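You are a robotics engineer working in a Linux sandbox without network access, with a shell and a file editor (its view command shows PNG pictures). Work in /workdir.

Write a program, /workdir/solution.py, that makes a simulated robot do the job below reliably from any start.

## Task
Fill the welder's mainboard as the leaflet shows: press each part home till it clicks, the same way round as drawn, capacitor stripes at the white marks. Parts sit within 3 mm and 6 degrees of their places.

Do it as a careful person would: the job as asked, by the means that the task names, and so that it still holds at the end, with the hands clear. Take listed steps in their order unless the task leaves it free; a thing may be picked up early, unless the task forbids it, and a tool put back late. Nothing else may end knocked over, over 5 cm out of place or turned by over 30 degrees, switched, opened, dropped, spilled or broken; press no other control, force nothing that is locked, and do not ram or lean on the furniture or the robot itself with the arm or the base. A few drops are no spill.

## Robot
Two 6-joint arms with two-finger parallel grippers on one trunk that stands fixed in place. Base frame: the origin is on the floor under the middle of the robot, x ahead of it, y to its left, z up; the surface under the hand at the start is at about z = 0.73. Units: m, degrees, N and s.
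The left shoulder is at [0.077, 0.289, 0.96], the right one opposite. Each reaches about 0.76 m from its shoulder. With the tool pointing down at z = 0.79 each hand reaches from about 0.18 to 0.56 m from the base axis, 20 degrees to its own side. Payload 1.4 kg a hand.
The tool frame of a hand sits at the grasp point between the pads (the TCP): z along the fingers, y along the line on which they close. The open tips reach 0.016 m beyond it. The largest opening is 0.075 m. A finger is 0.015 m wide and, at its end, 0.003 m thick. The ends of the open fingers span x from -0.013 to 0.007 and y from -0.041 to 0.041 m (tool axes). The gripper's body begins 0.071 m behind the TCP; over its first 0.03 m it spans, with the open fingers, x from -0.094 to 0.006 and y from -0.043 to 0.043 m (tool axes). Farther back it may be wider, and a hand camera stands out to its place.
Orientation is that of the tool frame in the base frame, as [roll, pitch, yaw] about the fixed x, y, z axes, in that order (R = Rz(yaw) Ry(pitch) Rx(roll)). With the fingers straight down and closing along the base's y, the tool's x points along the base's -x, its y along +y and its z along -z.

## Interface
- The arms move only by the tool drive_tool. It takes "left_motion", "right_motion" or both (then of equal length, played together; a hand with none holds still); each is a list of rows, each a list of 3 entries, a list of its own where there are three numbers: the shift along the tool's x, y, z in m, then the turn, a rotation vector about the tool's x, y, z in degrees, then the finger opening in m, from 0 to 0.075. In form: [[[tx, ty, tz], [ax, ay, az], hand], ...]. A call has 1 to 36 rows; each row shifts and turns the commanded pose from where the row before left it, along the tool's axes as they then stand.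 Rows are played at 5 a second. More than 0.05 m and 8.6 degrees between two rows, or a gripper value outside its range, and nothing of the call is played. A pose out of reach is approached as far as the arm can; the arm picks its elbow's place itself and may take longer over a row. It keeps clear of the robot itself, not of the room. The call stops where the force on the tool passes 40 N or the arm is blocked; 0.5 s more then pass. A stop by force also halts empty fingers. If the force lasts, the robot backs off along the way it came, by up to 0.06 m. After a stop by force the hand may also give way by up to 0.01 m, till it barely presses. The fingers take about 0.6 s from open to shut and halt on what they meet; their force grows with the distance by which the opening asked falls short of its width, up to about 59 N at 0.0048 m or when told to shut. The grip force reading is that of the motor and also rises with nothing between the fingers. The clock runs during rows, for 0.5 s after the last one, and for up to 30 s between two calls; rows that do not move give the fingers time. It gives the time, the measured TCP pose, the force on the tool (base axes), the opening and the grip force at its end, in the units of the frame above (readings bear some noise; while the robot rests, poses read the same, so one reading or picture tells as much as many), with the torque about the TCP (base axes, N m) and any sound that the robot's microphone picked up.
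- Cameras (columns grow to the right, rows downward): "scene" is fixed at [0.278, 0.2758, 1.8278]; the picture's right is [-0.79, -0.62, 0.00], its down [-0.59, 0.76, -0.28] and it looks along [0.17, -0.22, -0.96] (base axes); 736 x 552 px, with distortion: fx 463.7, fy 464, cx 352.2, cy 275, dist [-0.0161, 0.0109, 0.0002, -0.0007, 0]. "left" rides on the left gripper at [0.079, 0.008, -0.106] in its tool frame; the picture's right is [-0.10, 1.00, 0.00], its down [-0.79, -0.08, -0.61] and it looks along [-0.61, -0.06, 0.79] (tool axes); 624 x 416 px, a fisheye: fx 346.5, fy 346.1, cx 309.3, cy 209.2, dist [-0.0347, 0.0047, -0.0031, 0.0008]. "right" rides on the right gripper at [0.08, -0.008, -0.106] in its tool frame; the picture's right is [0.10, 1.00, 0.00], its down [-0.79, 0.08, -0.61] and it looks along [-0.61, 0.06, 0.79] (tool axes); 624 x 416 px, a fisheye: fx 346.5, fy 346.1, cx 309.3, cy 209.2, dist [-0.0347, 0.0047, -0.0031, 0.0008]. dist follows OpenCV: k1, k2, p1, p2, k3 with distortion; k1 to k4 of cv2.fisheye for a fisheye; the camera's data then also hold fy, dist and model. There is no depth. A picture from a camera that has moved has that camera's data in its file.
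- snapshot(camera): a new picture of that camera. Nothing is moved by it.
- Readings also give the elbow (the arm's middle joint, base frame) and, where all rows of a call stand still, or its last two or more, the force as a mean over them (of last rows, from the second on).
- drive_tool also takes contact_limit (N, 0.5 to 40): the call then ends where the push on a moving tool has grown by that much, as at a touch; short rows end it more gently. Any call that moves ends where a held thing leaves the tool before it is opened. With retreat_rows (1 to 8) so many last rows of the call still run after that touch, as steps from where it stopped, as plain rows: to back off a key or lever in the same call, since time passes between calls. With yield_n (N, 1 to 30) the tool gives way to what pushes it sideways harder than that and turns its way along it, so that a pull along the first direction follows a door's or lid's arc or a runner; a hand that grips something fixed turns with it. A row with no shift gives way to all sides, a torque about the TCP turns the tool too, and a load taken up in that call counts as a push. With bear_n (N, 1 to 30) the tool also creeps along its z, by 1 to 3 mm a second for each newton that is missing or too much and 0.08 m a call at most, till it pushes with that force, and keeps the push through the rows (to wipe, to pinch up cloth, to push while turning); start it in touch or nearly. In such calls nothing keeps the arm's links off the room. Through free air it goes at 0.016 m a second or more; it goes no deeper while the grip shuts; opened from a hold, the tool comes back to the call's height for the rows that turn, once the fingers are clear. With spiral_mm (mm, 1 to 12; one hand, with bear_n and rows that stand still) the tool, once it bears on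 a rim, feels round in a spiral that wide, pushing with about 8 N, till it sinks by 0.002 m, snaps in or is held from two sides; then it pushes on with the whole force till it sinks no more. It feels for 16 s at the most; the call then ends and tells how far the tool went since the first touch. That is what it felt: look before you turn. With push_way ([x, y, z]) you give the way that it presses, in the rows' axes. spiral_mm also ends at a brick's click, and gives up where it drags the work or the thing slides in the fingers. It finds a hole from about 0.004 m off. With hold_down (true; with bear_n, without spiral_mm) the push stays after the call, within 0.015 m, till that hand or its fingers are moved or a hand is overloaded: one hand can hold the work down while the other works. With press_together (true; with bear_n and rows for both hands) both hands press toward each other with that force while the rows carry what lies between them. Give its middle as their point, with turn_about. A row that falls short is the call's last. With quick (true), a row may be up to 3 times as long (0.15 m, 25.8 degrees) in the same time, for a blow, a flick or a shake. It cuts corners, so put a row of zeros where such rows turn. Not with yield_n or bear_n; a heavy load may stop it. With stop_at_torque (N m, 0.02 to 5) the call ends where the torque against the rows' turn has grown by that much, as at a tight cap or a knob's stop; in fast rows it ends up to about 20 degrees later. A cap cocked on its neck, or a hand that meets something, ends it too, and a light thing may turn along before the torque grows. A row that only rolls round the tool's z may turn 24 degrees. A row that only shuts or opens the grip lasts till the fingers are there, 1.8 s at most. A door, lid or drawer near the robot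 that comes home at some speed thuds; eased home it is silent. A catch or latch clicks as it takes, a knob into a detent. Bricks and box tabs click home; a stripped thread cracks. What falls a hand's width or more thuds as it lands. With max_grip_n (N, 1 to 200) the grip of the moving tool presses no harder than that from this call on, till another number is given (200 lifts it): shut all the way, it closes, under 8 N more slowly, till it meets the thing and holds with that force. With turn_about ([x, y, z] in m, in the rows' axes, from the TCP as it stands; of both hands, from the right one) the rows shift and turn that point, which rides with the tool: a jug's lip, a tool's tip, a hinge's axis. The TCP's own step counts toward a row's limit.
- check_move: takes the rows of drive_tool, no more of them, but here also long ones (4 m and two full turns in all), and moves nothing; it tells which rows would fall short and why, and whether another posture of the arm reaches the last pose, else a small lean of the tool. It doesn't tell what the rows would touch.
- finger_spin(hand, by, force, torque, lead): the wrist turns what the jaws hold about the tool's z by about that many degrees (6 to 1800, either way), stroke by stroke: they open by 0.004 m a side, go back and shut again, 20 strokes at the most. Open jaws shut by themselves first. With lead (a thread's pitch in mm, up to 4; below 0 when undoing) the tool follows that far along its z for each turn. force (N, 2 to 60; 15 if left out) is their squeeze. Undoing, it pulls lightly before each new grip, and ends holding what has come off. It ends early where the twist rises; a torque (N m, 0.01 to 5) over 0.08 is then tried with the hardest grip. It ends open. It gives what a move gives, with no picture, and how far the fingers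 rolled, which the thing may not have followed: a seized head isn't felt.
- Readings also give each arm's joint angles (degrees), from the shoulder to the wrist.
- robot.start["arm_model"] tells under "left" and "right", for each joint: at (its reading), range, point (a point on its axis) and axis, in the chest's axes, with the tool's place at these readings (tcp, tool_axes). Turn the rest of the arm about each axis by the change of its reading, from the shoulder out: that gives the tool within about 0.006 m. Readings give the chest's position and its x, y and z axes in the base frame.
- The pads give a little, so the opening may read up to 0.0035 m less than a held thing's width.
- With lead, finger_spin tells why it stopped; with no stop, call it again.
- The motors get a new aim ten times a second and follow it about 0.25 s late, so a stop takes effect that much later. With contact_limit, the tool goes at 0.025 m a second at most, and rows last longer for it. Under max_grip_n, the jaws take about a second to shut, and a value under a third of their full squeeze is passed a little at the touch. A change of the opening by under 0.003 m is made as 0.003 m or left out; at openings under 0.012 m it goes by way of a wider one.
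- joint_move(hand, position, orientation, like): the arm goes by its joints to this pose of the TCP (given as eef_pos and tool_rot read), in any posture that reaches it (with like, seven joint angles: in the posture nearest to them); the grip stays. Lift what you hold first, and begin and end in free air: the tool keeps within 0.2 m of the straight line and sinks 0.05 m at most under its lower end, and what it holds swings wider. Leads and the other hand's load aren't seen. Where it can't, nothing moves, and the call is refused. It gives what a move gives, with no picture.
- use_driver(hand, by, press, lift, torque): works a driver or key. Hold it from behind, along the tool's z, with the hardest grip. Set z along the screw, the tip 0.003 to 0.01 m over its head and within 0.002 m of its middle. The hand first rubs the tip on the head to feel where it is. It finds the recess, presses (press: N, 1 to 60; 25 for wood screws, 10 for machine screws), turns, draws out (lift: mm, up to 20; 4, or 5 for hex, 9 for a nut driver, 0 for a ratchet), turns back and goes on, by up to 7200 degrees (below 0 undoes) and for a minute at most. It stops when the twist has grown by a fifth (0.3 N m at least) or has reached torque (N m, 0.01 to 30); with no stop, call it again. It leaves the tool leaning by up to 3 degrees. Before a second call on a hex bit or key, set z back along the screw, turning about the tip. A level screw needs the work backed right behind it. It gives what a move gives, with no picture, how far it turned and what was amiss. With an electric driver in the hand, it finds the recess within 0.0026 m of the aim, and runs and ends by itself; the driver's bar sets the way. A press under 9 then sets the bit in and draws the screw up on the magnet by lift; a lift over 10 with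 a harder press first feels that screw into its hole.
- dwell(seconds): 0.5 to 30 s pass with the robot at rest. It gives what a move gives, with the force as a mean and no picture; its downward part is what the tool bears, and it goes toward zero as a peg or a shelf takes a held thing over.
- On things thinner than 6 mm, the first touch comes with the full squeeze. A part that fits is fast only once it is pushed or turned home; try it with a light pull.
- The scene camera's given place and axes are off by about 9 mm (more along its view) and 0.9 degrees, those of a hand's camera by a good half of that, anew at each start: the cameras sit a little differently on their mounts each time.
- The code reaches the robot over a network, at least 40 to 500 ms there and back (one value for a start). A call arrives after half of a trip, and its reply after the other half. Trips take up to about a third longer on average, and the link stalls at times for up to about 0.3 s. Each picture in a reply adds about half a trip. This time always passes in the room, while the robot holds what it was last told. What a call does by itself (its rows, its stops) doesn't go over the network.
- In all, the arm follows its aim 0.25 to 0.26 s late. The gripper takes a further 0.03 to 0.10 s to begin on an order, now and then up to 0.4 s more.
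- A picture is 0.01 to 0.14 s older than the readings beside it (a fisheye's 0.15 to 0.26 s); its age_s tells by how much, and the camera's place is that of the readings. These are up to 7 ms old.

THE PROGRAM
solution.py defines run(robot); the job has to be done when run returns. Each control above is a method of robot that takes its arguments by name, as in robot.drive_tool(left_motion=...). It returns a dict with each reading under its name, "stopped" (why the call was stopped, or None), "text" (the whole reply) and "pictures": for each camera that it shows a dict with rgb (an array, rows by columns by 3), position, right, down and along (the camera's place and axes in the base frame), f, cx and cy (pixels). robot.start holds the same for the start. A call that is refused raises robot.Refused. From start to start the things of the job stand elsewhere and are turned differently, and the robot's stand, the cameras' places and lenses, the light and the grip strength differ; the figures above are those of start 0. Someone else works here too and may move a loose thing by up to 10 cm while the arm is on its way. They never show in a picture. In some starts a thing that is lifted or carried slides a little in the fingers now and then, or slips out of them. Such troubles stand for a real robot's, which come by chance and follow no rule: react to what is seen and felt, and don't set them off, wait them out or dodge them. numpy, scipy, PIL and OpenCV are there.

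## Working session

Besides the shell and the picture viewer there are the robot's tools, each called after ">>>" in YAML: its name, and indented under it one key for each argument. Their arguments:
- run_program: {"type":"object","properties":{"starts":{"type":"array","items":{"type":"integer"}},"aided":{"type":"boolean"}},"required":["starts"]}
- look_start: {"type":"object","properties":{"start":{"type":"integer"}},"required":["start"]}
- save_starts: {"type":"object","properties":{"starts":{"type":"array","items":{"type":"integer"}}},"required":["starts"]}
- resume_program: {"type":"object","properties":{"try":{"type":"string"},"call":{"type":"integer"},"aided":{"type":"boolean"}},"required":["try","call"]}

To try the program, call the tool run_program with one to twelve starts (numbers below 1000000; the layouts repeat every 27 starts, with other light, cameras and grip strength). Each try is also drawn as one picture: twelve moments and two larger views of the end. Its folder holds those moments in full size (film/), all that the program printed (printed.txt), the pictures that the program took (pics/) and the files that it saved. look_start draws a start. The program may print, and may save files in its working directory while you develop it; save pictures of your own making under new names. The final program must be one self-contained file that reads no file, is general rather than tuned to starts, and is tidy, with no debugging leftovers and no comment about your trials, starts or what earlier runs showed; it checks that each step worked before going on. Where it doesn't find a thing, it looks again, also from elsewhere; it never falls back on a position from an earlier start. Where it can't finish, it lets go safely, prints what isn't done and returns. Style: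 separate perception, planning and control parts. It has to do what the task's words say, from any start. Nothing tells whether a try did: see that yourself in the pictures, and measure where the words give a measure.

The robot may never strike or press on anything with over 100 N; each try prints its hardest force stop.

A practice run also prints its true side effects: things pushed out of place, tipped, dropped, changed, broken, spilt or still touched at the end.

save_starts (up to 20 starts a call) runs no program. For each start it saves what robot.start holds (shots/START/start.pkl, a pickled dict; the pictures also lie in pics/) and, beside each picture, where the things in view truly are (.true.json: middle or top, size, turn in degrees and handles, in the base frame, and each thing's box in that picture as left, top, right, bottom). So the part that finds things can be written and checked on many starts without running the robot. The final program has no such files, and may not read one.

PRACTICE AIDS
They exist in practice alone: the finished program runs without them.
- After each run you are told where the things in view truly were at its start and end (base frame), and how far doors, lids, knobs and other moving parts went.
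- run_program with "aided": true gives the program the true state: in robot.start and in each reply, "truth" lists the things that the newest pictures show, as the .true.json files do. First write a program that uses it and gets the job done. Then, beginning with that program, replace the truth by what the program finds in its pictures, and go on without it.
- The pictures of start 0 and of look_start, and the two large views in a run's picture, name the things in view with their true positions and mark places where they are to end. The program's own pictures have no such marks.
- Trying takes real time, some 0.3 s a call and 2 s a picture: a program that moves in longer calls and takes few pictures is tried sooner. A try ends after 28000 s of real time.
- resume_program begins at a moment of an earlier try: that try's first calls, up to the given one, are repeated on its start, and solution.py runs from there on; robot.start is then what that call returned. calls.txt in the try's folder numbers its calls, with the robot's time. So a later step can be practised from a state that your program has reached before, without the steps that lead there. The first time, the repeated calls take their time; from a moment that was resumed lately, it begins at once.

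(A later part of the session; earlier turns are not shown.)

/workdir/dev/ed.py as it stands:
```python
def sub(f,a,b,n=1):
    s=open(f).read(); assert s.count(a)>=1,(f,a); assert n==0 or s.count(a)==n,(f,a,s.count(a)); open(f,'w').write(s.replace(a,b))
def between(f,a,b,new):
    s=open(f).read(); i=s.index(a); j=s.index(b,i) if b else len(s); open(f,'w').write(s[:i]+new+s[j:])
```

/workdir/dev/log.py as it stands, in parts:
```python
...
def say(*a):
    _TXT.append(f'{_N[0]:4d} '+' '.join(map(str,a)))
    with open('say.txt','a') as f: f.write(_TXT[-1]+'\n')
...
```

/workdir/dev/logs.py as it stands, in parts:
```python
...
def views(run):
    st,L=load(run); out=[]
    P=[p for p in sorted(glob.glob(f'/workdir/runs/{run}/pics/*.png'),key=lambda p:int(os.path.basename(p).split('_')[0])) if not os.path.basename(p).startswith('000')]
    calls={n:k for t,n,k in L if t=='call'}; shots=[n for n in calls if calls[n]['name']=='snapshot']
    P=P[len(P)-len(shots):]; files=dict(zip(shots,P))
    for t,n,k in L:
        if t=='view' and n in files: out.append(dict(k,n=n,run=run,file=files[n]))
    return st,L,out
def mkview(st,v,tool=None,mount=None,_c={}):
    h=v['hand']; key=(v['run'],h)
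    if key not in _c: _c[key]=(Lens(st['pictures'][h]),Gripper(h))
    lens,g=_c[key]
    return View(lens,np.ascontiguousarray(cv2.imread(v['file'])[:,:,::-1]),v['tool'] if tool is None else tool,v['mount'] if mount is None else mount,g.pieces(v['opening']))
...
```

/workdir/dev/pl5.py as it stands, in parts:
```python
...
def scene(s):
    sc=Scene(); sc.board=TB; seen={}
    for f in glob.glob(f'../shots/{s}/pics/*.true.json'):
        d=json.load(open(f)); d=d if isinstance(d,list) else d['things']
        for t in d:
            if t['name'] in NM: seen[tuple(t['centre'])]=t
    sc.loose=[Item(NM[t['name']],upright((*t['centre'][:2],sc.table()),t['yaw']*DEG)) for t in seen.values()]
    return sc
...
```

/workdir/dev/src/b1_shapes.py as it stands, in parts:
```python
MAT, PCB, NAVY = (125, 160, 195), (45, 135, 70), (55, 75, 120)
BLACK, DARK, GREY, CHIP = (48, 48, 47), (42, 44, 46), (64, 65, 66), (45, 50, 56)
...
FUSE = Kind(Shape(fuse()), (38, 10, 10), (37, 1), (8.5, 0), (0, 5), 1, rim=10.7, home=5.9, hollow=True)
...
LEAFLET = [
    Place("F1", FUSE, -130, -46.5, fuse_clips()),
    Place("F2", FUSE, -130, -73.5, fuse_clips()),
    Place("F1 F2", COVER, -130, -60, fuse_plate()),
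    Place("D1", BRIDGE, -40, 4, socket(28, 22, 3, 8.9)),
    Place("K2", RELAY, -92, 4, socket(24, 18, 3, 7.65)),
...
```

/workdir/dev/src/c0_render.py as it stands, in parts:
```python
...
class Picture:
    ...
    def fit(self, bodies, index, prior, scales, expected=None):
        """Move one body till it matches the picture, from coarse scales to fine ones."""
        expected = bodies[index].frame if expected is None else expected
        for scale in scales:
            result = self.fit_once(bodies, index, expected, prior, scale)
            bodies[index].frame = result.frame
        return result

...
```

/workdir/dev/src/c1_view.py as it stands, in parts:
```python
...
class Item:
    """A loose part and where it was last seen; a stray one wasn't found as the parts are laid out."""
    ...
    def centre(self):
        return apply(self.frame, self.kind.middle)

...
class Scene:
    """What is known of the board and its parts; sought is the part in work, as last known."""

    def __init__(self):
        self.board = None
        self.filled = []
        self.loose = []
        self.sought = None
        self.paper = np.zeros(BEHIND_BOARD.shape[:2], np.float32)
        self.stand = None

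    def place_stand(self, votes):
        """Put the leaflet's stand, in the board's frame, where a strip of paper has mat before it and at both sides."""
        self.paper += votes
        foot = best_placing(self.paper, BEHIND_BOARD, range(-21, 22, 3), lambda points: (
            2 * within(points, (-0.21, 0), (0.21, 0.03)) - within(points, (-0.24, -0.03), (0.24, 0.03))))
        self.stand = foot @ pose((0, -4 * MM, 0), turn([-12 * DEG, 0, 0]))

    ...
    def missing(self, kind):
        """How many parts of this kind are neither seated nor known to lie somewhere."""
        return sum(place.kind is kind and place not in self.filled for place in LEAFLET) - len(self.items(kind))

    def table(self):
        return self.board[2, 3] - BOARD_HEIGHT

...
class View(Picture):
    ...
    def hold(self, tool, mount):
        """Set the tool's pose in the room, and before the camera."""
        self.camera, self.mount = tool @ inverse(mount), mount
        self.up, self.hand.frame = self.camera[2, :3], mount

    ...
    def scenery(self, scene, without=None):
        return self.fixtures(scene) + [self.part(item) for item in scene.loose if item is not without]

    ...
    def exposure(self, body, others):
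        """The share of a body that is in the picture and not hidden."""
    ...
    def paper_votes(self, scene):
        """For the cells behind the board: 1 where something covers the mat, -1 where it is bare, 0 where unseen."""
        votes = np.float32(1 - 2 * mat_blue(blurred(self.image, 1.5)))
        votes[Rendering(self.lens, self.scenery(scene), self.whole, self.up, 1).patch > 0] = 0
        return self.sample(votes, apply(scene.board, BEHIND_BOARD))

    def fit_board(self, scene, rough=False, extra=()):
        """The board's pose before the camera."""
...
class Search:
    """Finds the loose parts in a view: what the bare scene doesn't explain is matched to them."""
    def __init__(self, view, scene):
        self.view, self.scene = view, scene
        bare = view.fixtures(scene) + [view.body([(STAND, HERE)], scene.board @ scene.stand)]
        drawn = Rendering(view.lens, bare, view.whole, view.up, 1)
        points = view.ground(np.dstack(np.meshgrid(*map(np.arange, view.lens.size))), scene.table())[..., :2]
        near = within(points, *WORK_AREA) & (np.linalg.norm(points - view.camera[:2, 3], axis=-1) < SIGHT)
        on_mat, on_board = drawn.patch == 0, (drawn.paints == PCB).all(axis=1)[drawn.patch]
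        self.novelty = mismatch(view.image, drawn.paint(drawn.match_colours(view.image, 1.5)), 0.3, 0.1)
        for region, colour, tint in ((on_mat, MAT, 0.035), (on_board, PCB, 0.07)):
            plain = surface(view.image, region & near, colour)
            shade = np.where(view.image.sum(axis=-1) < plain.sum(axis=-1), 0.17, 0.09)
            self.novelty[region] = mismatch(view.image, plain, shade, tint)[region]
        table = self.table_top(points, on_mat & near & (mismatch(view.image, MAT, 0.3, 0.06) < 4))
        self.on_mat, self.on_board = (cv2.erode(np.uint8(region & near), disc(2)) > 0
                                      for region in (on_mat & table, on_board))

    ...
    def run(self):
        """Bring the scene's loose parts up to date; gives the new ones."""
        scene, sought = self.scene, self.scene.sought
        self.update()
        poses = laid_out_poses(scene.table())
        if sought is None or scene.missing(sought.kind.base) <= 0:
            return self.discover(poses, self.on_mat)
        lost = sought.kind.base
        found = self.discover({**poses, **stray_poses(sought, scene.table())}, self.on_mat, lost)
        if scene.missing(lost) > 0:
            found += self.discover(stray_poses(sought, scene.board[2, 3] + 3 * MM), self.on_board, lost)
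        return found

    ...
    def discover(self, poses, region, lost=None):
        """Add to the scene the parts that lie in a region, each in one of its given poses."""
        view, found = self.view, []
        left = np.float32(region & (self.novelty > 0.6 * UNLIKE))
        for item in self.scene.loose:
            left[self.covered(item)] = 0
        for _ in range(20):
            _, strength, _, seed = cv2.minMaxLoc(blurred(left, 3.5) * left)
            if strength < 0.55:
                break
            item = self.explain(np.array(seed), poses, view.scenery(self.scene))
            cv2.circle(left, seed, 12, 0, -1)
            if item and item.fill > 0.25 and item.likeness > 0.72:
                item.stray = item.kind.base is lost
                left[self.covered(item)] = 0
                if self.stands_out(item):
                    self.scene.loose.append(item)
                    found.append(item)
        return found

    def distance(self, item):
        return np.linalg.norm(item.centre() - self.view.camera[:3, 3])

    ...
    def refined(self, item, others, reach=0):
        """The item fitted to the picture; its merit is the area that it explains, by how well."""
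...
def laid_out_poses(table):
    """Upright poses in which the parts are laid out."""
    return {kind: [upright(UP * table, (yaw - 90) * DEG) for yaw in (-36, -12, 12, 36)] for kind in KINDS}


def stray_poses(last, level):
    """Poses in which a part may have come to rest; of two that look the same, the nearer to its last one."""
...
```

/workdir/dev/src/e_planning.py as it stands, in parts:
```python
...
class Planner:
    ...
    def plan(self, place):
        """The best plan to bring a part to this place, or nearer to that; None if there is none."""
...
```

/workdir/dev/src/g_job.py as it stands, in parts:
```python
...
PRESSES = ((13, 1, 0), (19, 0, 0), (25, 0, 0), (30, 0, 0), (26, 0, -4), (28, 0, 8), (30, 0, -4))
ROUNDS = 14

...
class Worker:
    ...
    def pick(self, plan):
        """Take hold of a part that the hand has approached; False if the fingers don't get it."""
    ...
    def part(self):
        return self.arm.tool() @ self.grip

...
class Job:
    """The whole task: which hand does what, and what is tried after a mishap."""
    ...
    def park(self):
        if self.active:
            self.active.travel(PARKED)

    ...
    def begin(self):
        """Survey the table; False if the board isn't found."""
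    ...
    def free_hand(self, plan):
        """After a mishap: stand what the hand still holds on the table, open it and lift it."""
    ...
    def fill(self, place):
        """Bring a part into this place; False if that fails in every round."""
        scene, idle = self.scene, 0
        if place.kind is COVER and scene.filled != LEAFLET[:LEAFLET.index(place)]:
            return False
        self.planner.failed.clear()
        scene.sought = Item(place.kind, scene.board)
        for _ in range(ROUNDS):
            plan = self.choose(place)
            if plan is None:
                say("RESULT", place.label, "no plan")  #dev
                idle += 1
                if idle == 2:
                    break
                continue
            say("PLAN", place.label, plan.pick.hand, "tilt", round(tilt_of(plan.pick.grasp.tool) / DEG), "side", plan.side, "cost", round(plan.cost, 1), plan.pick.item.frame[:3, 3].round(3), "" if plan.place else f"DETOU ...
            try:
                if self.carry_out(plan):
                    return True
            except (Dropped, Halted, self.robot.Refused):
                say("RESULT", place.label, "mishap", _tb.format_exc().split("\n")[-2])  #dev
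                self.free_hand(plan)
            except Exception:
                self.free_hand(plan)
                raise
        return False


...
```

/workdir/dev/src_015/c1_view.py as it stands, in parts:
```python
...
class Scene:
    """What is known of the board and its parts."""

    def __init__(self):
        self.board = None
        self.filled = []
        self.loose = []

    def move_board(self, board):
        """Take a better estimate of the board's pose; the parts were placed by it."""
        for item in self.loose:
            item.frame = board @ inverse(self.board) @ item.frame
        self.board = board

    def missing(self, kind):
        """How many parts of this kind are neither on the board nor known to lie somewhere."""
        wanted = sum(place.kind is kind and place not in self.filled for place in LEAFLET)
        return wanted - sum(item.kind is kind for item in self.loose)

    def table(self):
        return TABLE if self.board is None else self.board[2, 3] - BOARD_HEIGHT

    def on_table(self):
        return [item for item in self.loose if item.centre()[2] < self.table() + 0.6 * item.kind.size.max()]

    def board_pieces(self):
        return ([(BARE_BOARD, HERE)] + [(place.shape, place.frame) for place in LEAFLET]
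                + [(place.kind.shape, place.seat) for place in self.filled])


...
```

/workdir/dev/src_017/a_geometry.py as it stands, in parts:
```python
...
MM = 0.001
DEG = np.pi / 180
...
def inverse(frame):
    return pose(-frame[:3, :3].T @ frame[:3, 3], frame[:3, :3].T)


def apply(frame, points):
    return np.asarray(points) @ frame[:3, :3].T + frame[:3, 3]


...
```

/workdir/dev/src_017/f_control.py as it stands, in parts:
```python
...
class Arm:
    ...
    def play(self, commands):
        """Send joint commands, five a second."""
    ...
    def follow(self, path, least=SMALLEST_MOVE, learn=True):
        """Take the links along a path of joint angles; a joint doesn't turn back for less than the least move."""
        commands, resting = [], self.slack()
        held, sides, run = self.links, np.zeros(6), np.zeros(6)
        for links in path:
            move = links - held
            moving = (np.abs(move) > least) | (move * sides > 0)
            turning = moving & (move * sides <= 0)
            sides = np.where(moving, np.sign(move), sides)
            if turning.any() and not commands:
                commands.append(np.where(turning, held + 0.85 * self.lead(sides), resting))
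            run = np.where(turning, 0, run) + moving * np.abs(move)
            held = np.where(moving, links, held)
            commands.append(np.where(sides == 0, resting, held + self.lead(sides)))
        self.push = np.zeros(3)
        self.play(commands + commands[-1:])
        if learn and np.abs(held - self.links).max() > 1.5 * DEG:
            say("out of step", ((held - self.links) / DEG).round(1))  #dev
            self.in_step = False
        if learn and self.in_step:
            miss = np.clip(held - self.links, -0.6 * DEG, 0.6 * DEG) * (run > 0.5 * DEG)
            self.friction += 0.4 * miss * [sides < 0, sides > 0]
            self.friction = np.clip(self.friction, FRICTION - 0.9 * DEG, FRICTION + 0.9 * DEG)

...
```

```bash
cd /workdir/dev; grep -B7 -A4 '!!' ../runs/017_start12/say.txt | cut -c1-170; grep -B7 -A3 '!!' ../runs/017_start14/say.txt | cut -c1-170; grep -c '!!' ../runs/017_start*/say.txt
```

```text
 476 aim    [-4.5 -3.5  8.4] [-9.   5.4  0. ]   
 478 touch  [-4.1 -5.3  3.4] [-9.5  5.2  0. ]   
 481 sweep  [ 0.1 -1.1  2.8] [-9.8  5.2  0.9] b0.78 p0.74 -0.5  
 482 F6     [-1.  -2.   3.1] [-0.2 -0.3  0.7]   F4.5
 483 F13    [-1.1 -4.  -0.4] [-0.6 -0.4  0.9]   F16.4
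 484 F19    [-1.1 -8.3 -4.3] [-1.4 -0.6  1.1]   F22.7
 485 heard  snap
 485 !! stopped in row 7 (right hand): the arm was blocked; the commanded pose is now the measured one []
 485 F25    [-1.7 -2.6  0.9] [ 0.  -0.1  0.9]  SNAP F3.4
 486 RESULT L1 0
 488 out of step [ 0.1 -1.7  1.1 -1.4  0.   0. ]
 491 PLAN T1 right tilt 35 side 1 cost 28.6 [ 0.63  -0.214  0.724] 
 493 look True True [] [ 1.8  0.  -1.7  1.1 -0.9 -1.1] 0.93
 495 down [-2.2  1.2 -7.5  0.   0.5  0.2] [-0.5 -0.6  0.  -0.2 -0.4  0.1] 0.94
 498 down [ 0.4  1.  -3.6  0.   0.2  0.2] [-1.7  0.4 -0.  -0.3  0.1  0. ] 0.9
 500 shut 43.7 44.0 [-0.2 -0.8 -0.5 -0.5 -0.1 -0.1]
 501 !! stopped in row 12 (right hand): the held thing left the tool; the commanded pose is now the measured one []
 503 RESULT T1 mishap <run_path>.Dropped
 506 search right (0.5, 0.3, 0.94, 0, 8) [('transformer/2', array([ 0.671, -0.233,  0.721]), 81, 0.94)]
 506 PLAN T1 right tilt 45 side 0 cost 4.8 [ 0.671 -0.233  0.721] DETOUR transformer/2 h-9 -> transformer/2 [ 0.52 -0.32] h89 t45
 508 look True True [] [ 3.8 -0.9  1.4 -0.1 -0.2 -1.2] 0.89
--
 567 hover  [-1.9 -8.5  7.7] [-6.5  4.3  1.5] b0.61 p0.81 -0.2  
 569 aim    [-5.1 -3.   9. ] [-5.2  5.5  0.1]   
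 571 touch  [-3.4 -6.   1.5] [-5.9  5.1  0. ]   
 574 sweep  [-0.   2.1 -0.1] [-4.8  5.  -0.1] b0.56 p0.78 -0.2  
 575 F6     [-1.5  1.7  1.2] [-0.1  0.1  0.5]   F4.0
 576 F13    [-1.9 -0.3 -2.5] [-0.5 -0.1  0.6]   F15.7
 577 heard  snap
 577 !! stopped in row 7 (right hand): the arm was blocked; the commanded pose is now the measured one []
 577 F19    [-3.8  0.9  0.4] [0.  0.2 0.6]  SNAP F3.2
 578 RESULT T1 0
 582 PLAN C4 left tilt 40 side 0 cost 15.8 [0.604 0.41  0.723] 
 587 look True True [] [ 1.5  0.5 -0.9 -0.3  0.6  1. ] 0.93
--
 604 hover  [ -4.6 -11.3   7.3] [-6.8  1.2  0.4] b0.76 p0.86 -0.3  
 608 aim    [ 0.7 -5.  10.3] [-5.8 -0.2  0. ]   
 610 touch  [-0.6 -2.5  5.7] [-6.  -0.   0.2]   
 612 sweep  [-1.2  1.9  7.8] [-5.1 -0.3 -0.2] b0.80 p0.85 -0.2  
 613 F6     [ 4.3  9.7 23.2] [ 2.3 -1.5 -0.5]   F4.7
 614 F13    [-3.6 -7.6 -0.1] [-1.2  0.4 -0.7]   F14.0
 615 heard  snap
 615 !! stopped in row 4 (left hand): the force on the tool passed its limit at 40 N (the readings are from after the stop); the commanded pose is now the measured one []
 615 F19    [-2.8 -5.1 -0.1] [-0.7 -0.  -0.5]  SNAP F2.3
 616 RESULT C4 0
 620 PLAN C3 left tilt 40 side 0 cost 2.4 [0.599 0.349 0.723] 
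 622 look True True [] [-0.6 -0.8 -1.2 -0.1  0.4 -0.5] 0.97
--
 640 hover  [ 0.9 -3.7 15.6] [-6.  -0.1 -0.1] b0.74 p0.93 -0.3  
 645 aim    [ 1.  -3.6  8.3] [-6.3 -0.3 -0.1]   
 647 touch  [-1.2 -5.2  3.6] [-6.8 -0.1 -0. ]   
 649 sweep  [0.2 0.5 4.6] [-5.9 -0.4 -0.1] b0.69 p0.89 -0.1  
 650 F6     [-2.6 -0.7  4.6] [-0.1 -0.2  0.1]   F2.7
 651 F13    [-1.6 -3.9 -0.2] [-0.5  0.  -0.2]   F16.6
 652 heard  snap
 652 !! stopped in row 7 (left hand): the arm was blocked; the commanded pose is now the measured one []
 652 F19    [ 0.1 -2.2 -1. ] [-0.  -0.2 -0.2]  SNAP F1.4
 653 RESULT C3 0
 657 PLAN C2 left tilt 35 side 0 cost 1.6 [0.562 0.478 0.722] 
 659 look True True [] [ 0.6  0.6 -0.7  0.7 -0.6  1.2] 0.94
--
 673 hover  [ 1.6 -3.6 15.2] [-5.9 -0.1 -0. ] b0.80 p0.93 -0.0  
 675 aim    [-0.8 -3.6  8.9] [-6.3  0.1  0.2]   
 677 touch  [-1.1 -6.3  3.9] [-6.8  0.4  0.1]   
 679 sweep  [0.5 0.7 4.2] [-6.3  0.1 -0.3] b0.80 p0.91 0.0  
 680 F6     [ 0.2 -2.   4.1] [-0.4  0.1 -0.1]   F5.5
 681 F13    [-0.9 -4.5  0.1] [-0.8  0.2 -0.1]   F15.7
 682 heard  snap
 682 !! stopped in row 7 (left hand): the arm was blocked; the commanded pose is now the measured one []
 682 F19    [-0.9 -1.9 -0.7] [-0.3  0.1 -0. ]  SNAP F2.9
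 683 RESULT C2 0
 687 PLAN C1 left tilt 45 side 0 cost 4.0 [0.697 0.275 0.722] 
 689 look True True [] [-0.7 -0.7 -1.  -0.2  0.1  1.9] 0.93
 366 hover  [-7.1 -4.  14.4] [-9.9  3.4  1.7] b0.62 p0.61 -0.3  
 371 aim    [-3.1 -9.6  7.5] [-10.8   2.9   0. ]   
 373 touch  [ -1.6 -10.    4.7] [-10.9   2.7  -0.1]   
 376 sweep  [-0.   0.3  4.7] [-9.9  1.4 -0.1] b0.61 p0.63 -0.0  
 377 F6     [-1.4 -0.2  5.7] [-0.  -0.1  0.8]   F3.4
 378 F13    [-1.8 -2.2  3.2] [-0.2 -0.3  1. ]   F17.5
 379 heard  snap
 379 !! stopped in row 7 (right hand): the force on the tool passed its limit at 40 N (the readings are from after the stop); the commanded pose is now the measured one [
 379 F19    [-1.7  1.   2.4] [ 0.5 -0.3  1. ]  SNAP F2.9
 380 RESULT C5 1
 384 PLAN C6 right tilt 25 side 1 cost 0.1 [ 0.353 -0.223  0.724] 
--
 542 aim    [-4.2 -3.6  7.2] [-9.1  4.1 -0.2]   
 544 touch  [-2.8 -4.5  4.2] [-9.4  4.  -0.4]   
 547 sweep  [-0.3 -0.6  1.4] [-9.9  6.4 -0.2] b0.77 p0.71 -0.5  
 548 F6     [-1.6 -1.4  1.9] [ 0.  -0.1  0.3]   F3.1
 549 F13    [-2.8 -3.4 -1.4] [-0.4  0.1  0.5]   F16.5
 550 F19    [-2.6 -8.2 -5.9] [-1.3 -0.   0.7]   F23.0
 551 heard  snap
 551 !! stopped in row 7 (right hand): the arm was blocked; the commanded pose is now the measured one []
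 551 F25    [-3.4 -2.1  0.1] [0.2 0.2 0.4]  SNAP F3.6
 552 RESULT L1 0
 557 PLAN T1 right tilt 30 side 0 cost 2.2 [ 0.598 -0.198  0.728] DETOUR transformer h58 -> transformer [ 0.56 -0.24] h90 t30
--
 629 hover  [-0.9 -6.6  8. ] [-6.7  0.5 -0.3] b0.69 p0.89 -0.4  
 630 aim    [-0.3 -4.   9.2] [-6.1  0.1  0.2]   
 632 touch  [-1.5 -4.8  4.4] [-6.5  0.1  0.2]   
 634 sweep  [-0.7 -0.1  5.1] [-6.6 -0.   0.8] b0.73 p0.89 -0.4  
 635 F6     [-0.3 -1.2  5.1] [-0.4 -0.1  0.1]   F4.3
 636 F13    [ 0.9 -4.6 -0.9] [-0.9  0.  -0.2]   F15.6
 637 heard  snap
 637 !! stopped in row 7 (left hand): the arm was blocked; the commanded pose is now the measured one []
 637 F19    [ 0.6 -1.8  0.1] [-0.4 -0.2 -0. ]  SNAP F1.4
 638 RESULT C4 0
 642 PLAN C3 left tilt 40 side 0 cost 2.2 [0.631 0.384 0.726] 
--
 658 hover  [ 0.  -4.  12.9] [-6.5 -0.4  0.2] b0.68 p0.91 -0.4  
 658 aim    [ 0.  -4.  12.9] [-6.5 -0.4  0.2]   
 660 touch  [ 0.5 -5.9  3.1] [-7.1  0.   0. ]   
 662 sweep  [ 0.2 -0.5  3.7] [-7.4  0.1 -0. ] b0.67 p0.87 -0.3  
 663 F6     [ 0.3 -1.4  3.9] [-0.4 -0.3  0. ]   F3.6
 664 F13    [ 1.8 -4.4 -1.8] [-1.  -0.2 -0.3]   F16.2
 665 heard  snap
 665 !! stopped in row 4 (left hand): the force on the tool passed its limit at 40 N (the readings are from after the stop); the commanded pose is now the measured one []
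 665 F19    [ 1.8 -1.8 -1. ] [-0.4 -0.2 -0. ]  SNAP F2.6
 666 RESULT C3 0
 670 PLAN C2 left tilt 35 side 0 cost 1.4 [0.645 0.305 0.726] 
--
 688 hover  [-0.3 -6.2 11.1] [-6.5  0.   0.3] b0.77 p0.92 -0.1  
 690 aim    [ 0.1 -4.4  8.9] [-6.3 -0.3  0.1]   
 692 touch  [ 0.2 -5.7  3.7] [-6.6 -0.1  0.1]   
 694 sweep  [0.5 0.5 3.8] [-6.3  0.2 -0.6] b0.77 p0.88 -0.3  
 695 F6     [ 2.  -0.6  4.7] [ 0.1 -0.  -0.2]   F3.9
 696 F13    [ 2.6 -3.4 -0.9] [-0.4 -0.  -0.4]   F15.2
 697 heard  snap
 697 !! stopped in row 7 (left hand): the arm was blocked; the commanded pose is now the measured one []
 697 F19    [ 0.8 -0.6 -0.6] [ 0.1 -0.1 -0.1]  SNAP F2.5
 698 RESULT C2 0
 702 PLAN C1 left tilt 40 side 0 cost 2.3 [0.664 0.218 0.725] 
--
 720 hover  [ 0.7 -4.2 12.1] [-6.5 -0.  -0.1] b0.87 p0.89 0.9  
 722 aim    [ 0.8 -3.7 10.1] [-6.5  0.2 -0.1]   
 724 touch  [-0.8 -6.1  2.8] [-7.3  0.2  0. ]   
 726 sweep  [ 0.1 -0.4  2.8] [-7.6  0.3  0.1] b0.87 p0.89 0.8  
 727 F6     [-1.1 -1.   3.4] [-0.6 -0.6  0.1]   F2.3
 728 F13    [ 1.  -3.9 -2.1] [-1.1 -0.6 -0.1]   F16.7
 729 heard  snap
 729 !! stopped in row 7 (left hand): the arm was blocked; the commanded pose is now the measured one []
 729 F19    [ 1.3 -1.9 -2. ] [-0.7 -0.5 -0.1]  SNAP F3.1
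 730 RESULT C1 0
../runs/017_start10/say.txt:6
../runs/017_start11/say.txt:3
../runs/017_start12/say.txt:6
../runs/017_start14/say.txt:6
../runs/017_start15/say.txt:7
../runs/017_start17/say.txt:6
../runs/017_start18/say.txt:4
../runs/017_start19/say.txt:5
../runs/017_start5/say.txt:5
../runs/017_start7/say.txt:3
../runs/017_start8/say.txt:6
../runs/017_start9/say.txt:3
```

```bash
cd /workdir/dev; export OMP_NUM_THREADS=1; python3 - <<'EOF'
from ed import *
sub('src/c1_view.py','''        self.sought = None
        self.paper''','''        self.sought = None
        self.dropped = set()
        self.paper''')
sub('src/c1_view.py','''    """What is known of the board and its parts; sought is the part in work, as last known."""
''','''    """What is known of the board and its parts.

    sought is the part in work, as last known; dropped, the kinds of which one may have fallen on the board.
    """
''')
sub('src/c1_view.py','''        if scene.missing(lost) > 0:
            found +=''','''        if scene.missing(lost) > 0 and lost in scene.dropped:
            found +=''')
sub('src/c1_view.py','''            if item and item.fill > 0.25 and item.likeness > 0.72:''','''            if item and item.fill > (0.45 if item.kind is FUSE else 0.25) and item.likeness > 0.72:''')
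sub('src/c1_view.py','''        on_mat, on_board = drawn.patch == 0, (drawn.paints == PCB).all(axis=1)[drawn.patch]
''','''        on_mat = drawn.patch == 0
        on_board, on_sockets = ((drawn.paints == paint).all(axis=1)[drawn.patch] for paint in (PCB, BLACK))
''')
sub('src/c1_view.py','''for region in (on_mat & table, on_board))''','''for region in (on_mat & table, on_board | on_sockets))''')
sub('src/g_job.py','''_tb.format_exc().split("\\n")[-2])  #dev
                self.free_hand(plan)''','''_tb.format_exc().split("\\n")[-2])  #dev
                scene.dropped.add(plan.pick.item.kind.base)
                self.free_hand(plan)''')
sub('src/f_control.py','''        self.play(commands + commands[-1:])
        if learn and np.abs''','''        fast = np.abs(np.diff([self.links, *path], axis=0)).max() > 4 * DEG
        self.play(commands + commands[-1:] * (3 if fast else 1))
        if learn and np.abs''')
EOF
cat > ob2.py <<'EOF'
from logs import *
import ov
ims=[]
for run in sys.argv[2:]:
    st,L,V=views(run); txt=[l.split() for l in open(f'../runs/{run}/say.txt')]
    n0,lay=[(n,k) for t,n,k in L if t=='layout'][0]
    looks=[int(t[0]) for t in txt if t[1:2]==['look']]
    done=[int(t[0]) for t in txt if t[1:2]==['RESULT'] and t[-1].isdigit()]
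    for v in [v for v in V if v['n'] in looks and done[0]<v['n']<done[2]][:2]:
        sc=Scene(); sc.board=lay['board']
        w=mkview(st,v); fit=w.fit_board(sc,rough=True)
        if fit.likeness<.5: continue
        w.hold(sc.board@inverse(fit.frame)@w.mount,w.mount); sc.place_stand(w.paper_votes(sc))
        S=Search(w,sc); S.discover(laid_out_poses(sc.table()),S.on_mat)
        it=Item(FUSE,sc.board@LEAFLET[0].seat); others=w.scenery(sc); r=S.refined(it,others)
        print(run,v['n'],'expo',round(w.exposure(w.part(it),others),2),'dist',round(S.distance(it),2),'true',round(r.likeness,2),round(r.fill,2),end=' found ')
        for i in S.discover(stray_poses(Item(FUSE,sc.board),sc.board[2,3]+3*MM),S.on_board,FUSE):
            print((apply(inverse(sc.board),i.centre())/MM).round(0),round(i.likeness,2),round(i.fill,2),end='; ')
        print(flush=True)
EOF
(python3 ob2.py b1 017_start{5,7,8,9} > /tmp/o1 2>&1 &) ; time python3 ob2.py b2 017_start{12,14,18,19}; sleep 10; cat /tmp/o1
```

```text
017_start12 65 expo 0.93 dist 0.31 true 0.9 0.39 found 
017_start12 70 expo 0.92 dist 0.3 true 0.9 0.4 found 
017_start14 68 expo 1.0 dist 0.27 true 0.91 0.47 found [-77.  29.   7.] 0.72 0.49; 
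017_start14 126 expo 0.98 dist 0.22 true 0.86 0.3 found 
017_start18 136 expo 0.95 dist 0.2 true 0.84 0.2 found [-172.  -45.   10.] 0.93 0.53; [-171.  -71.    8.] 0.75 0.54; 
017_start18 145 expo 0.98 dist 0.21 true 0.87 0.24 found 
017_start19 67 expo 0.06 dist 0.3 true 0.0 -0.47 found 
017_start19 95 expo 0.33 dist 0.45 true 0.0 0.07 found 
017_start5 60 expo 0.92 dist 0.28 true 0.58 0.27 found 
017_start5 109 expo 0.33 dist 0.34 true 0.87 0.37 found 
017_start7 68 expo 0.0 dist 0.34 true 0.0 0.0 found 
017_start7 93 expo 0.0 dist 0.37 true 0.0 0.0 found 
017_start8 64 expo 0.0 dist 0.21 true 0.0 0.0 found 
017_start8 69 expo 0.0 dist 0.2 true 0.0 0.0 found 
017_start9 62 expo 0.7 dist 0.29 true 0.94 0.28 found 
017_start9 75 expo 0.88 dist 0.3 true 0.91 0.24 found 
real	1m3.837s
user	1m2.870s
sys	0m0.351s
```

View /tmp/b1.png

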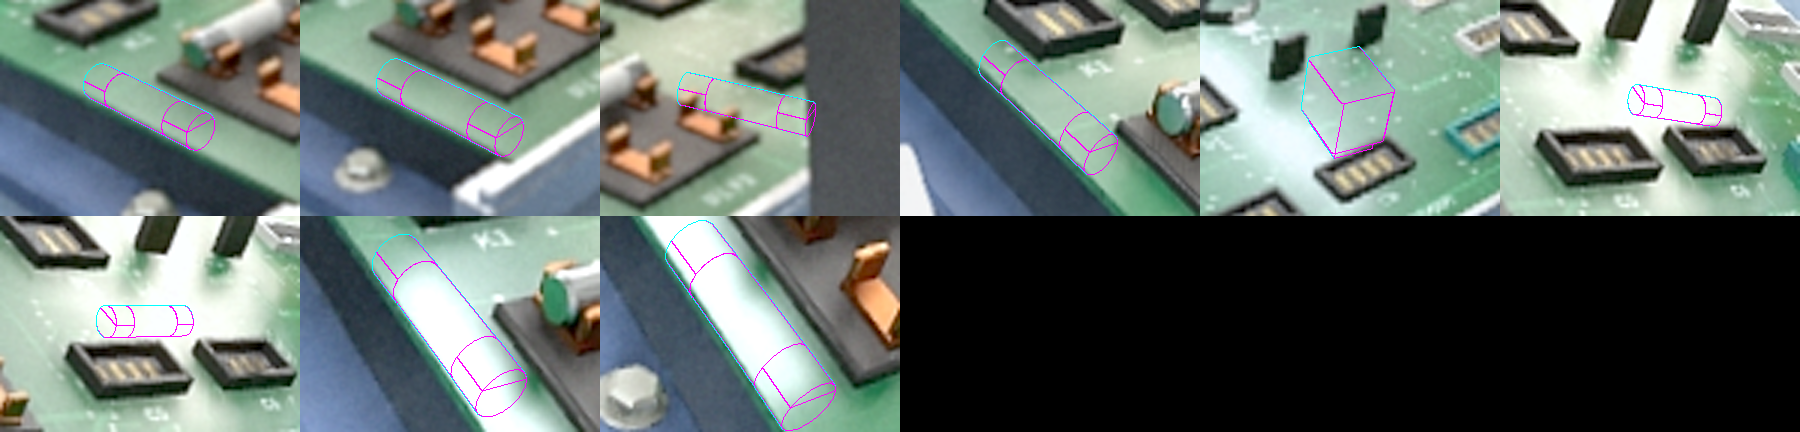

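View /tmp/b2.png

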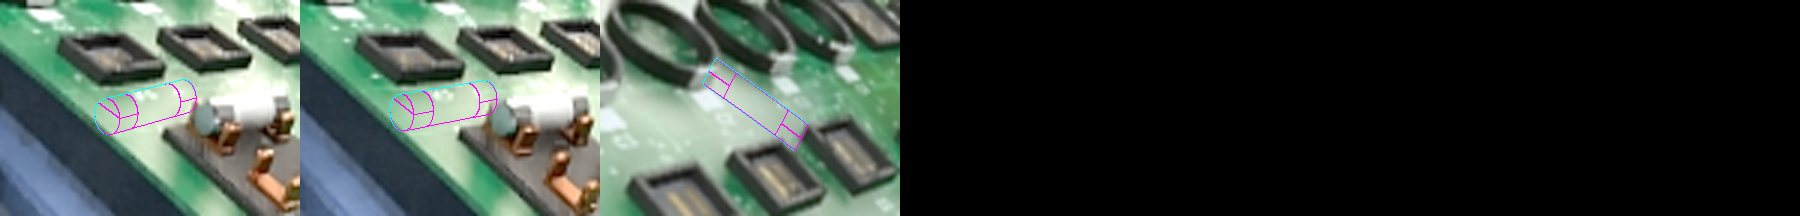

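```bash
cd /workdir/dev; python3 - <<'EOF'
from ed import *
sub('src/c1_view.py','(0.45 if item.kind is FUSE else 0.25)','0.25')
sub('src/g_job.py','ROUNDS = 14','ROUNDS = 16')
EOF
cat > dv_f.py <<'EOF'

ROUNDS=7
def run(robot):
    job=Job(robot); job.begin()
    for place in LEAFLET[:3]: job.fill(place)
    job.park()
EOF
./mk.sh dv_f.py
```

```text
(no output)
```

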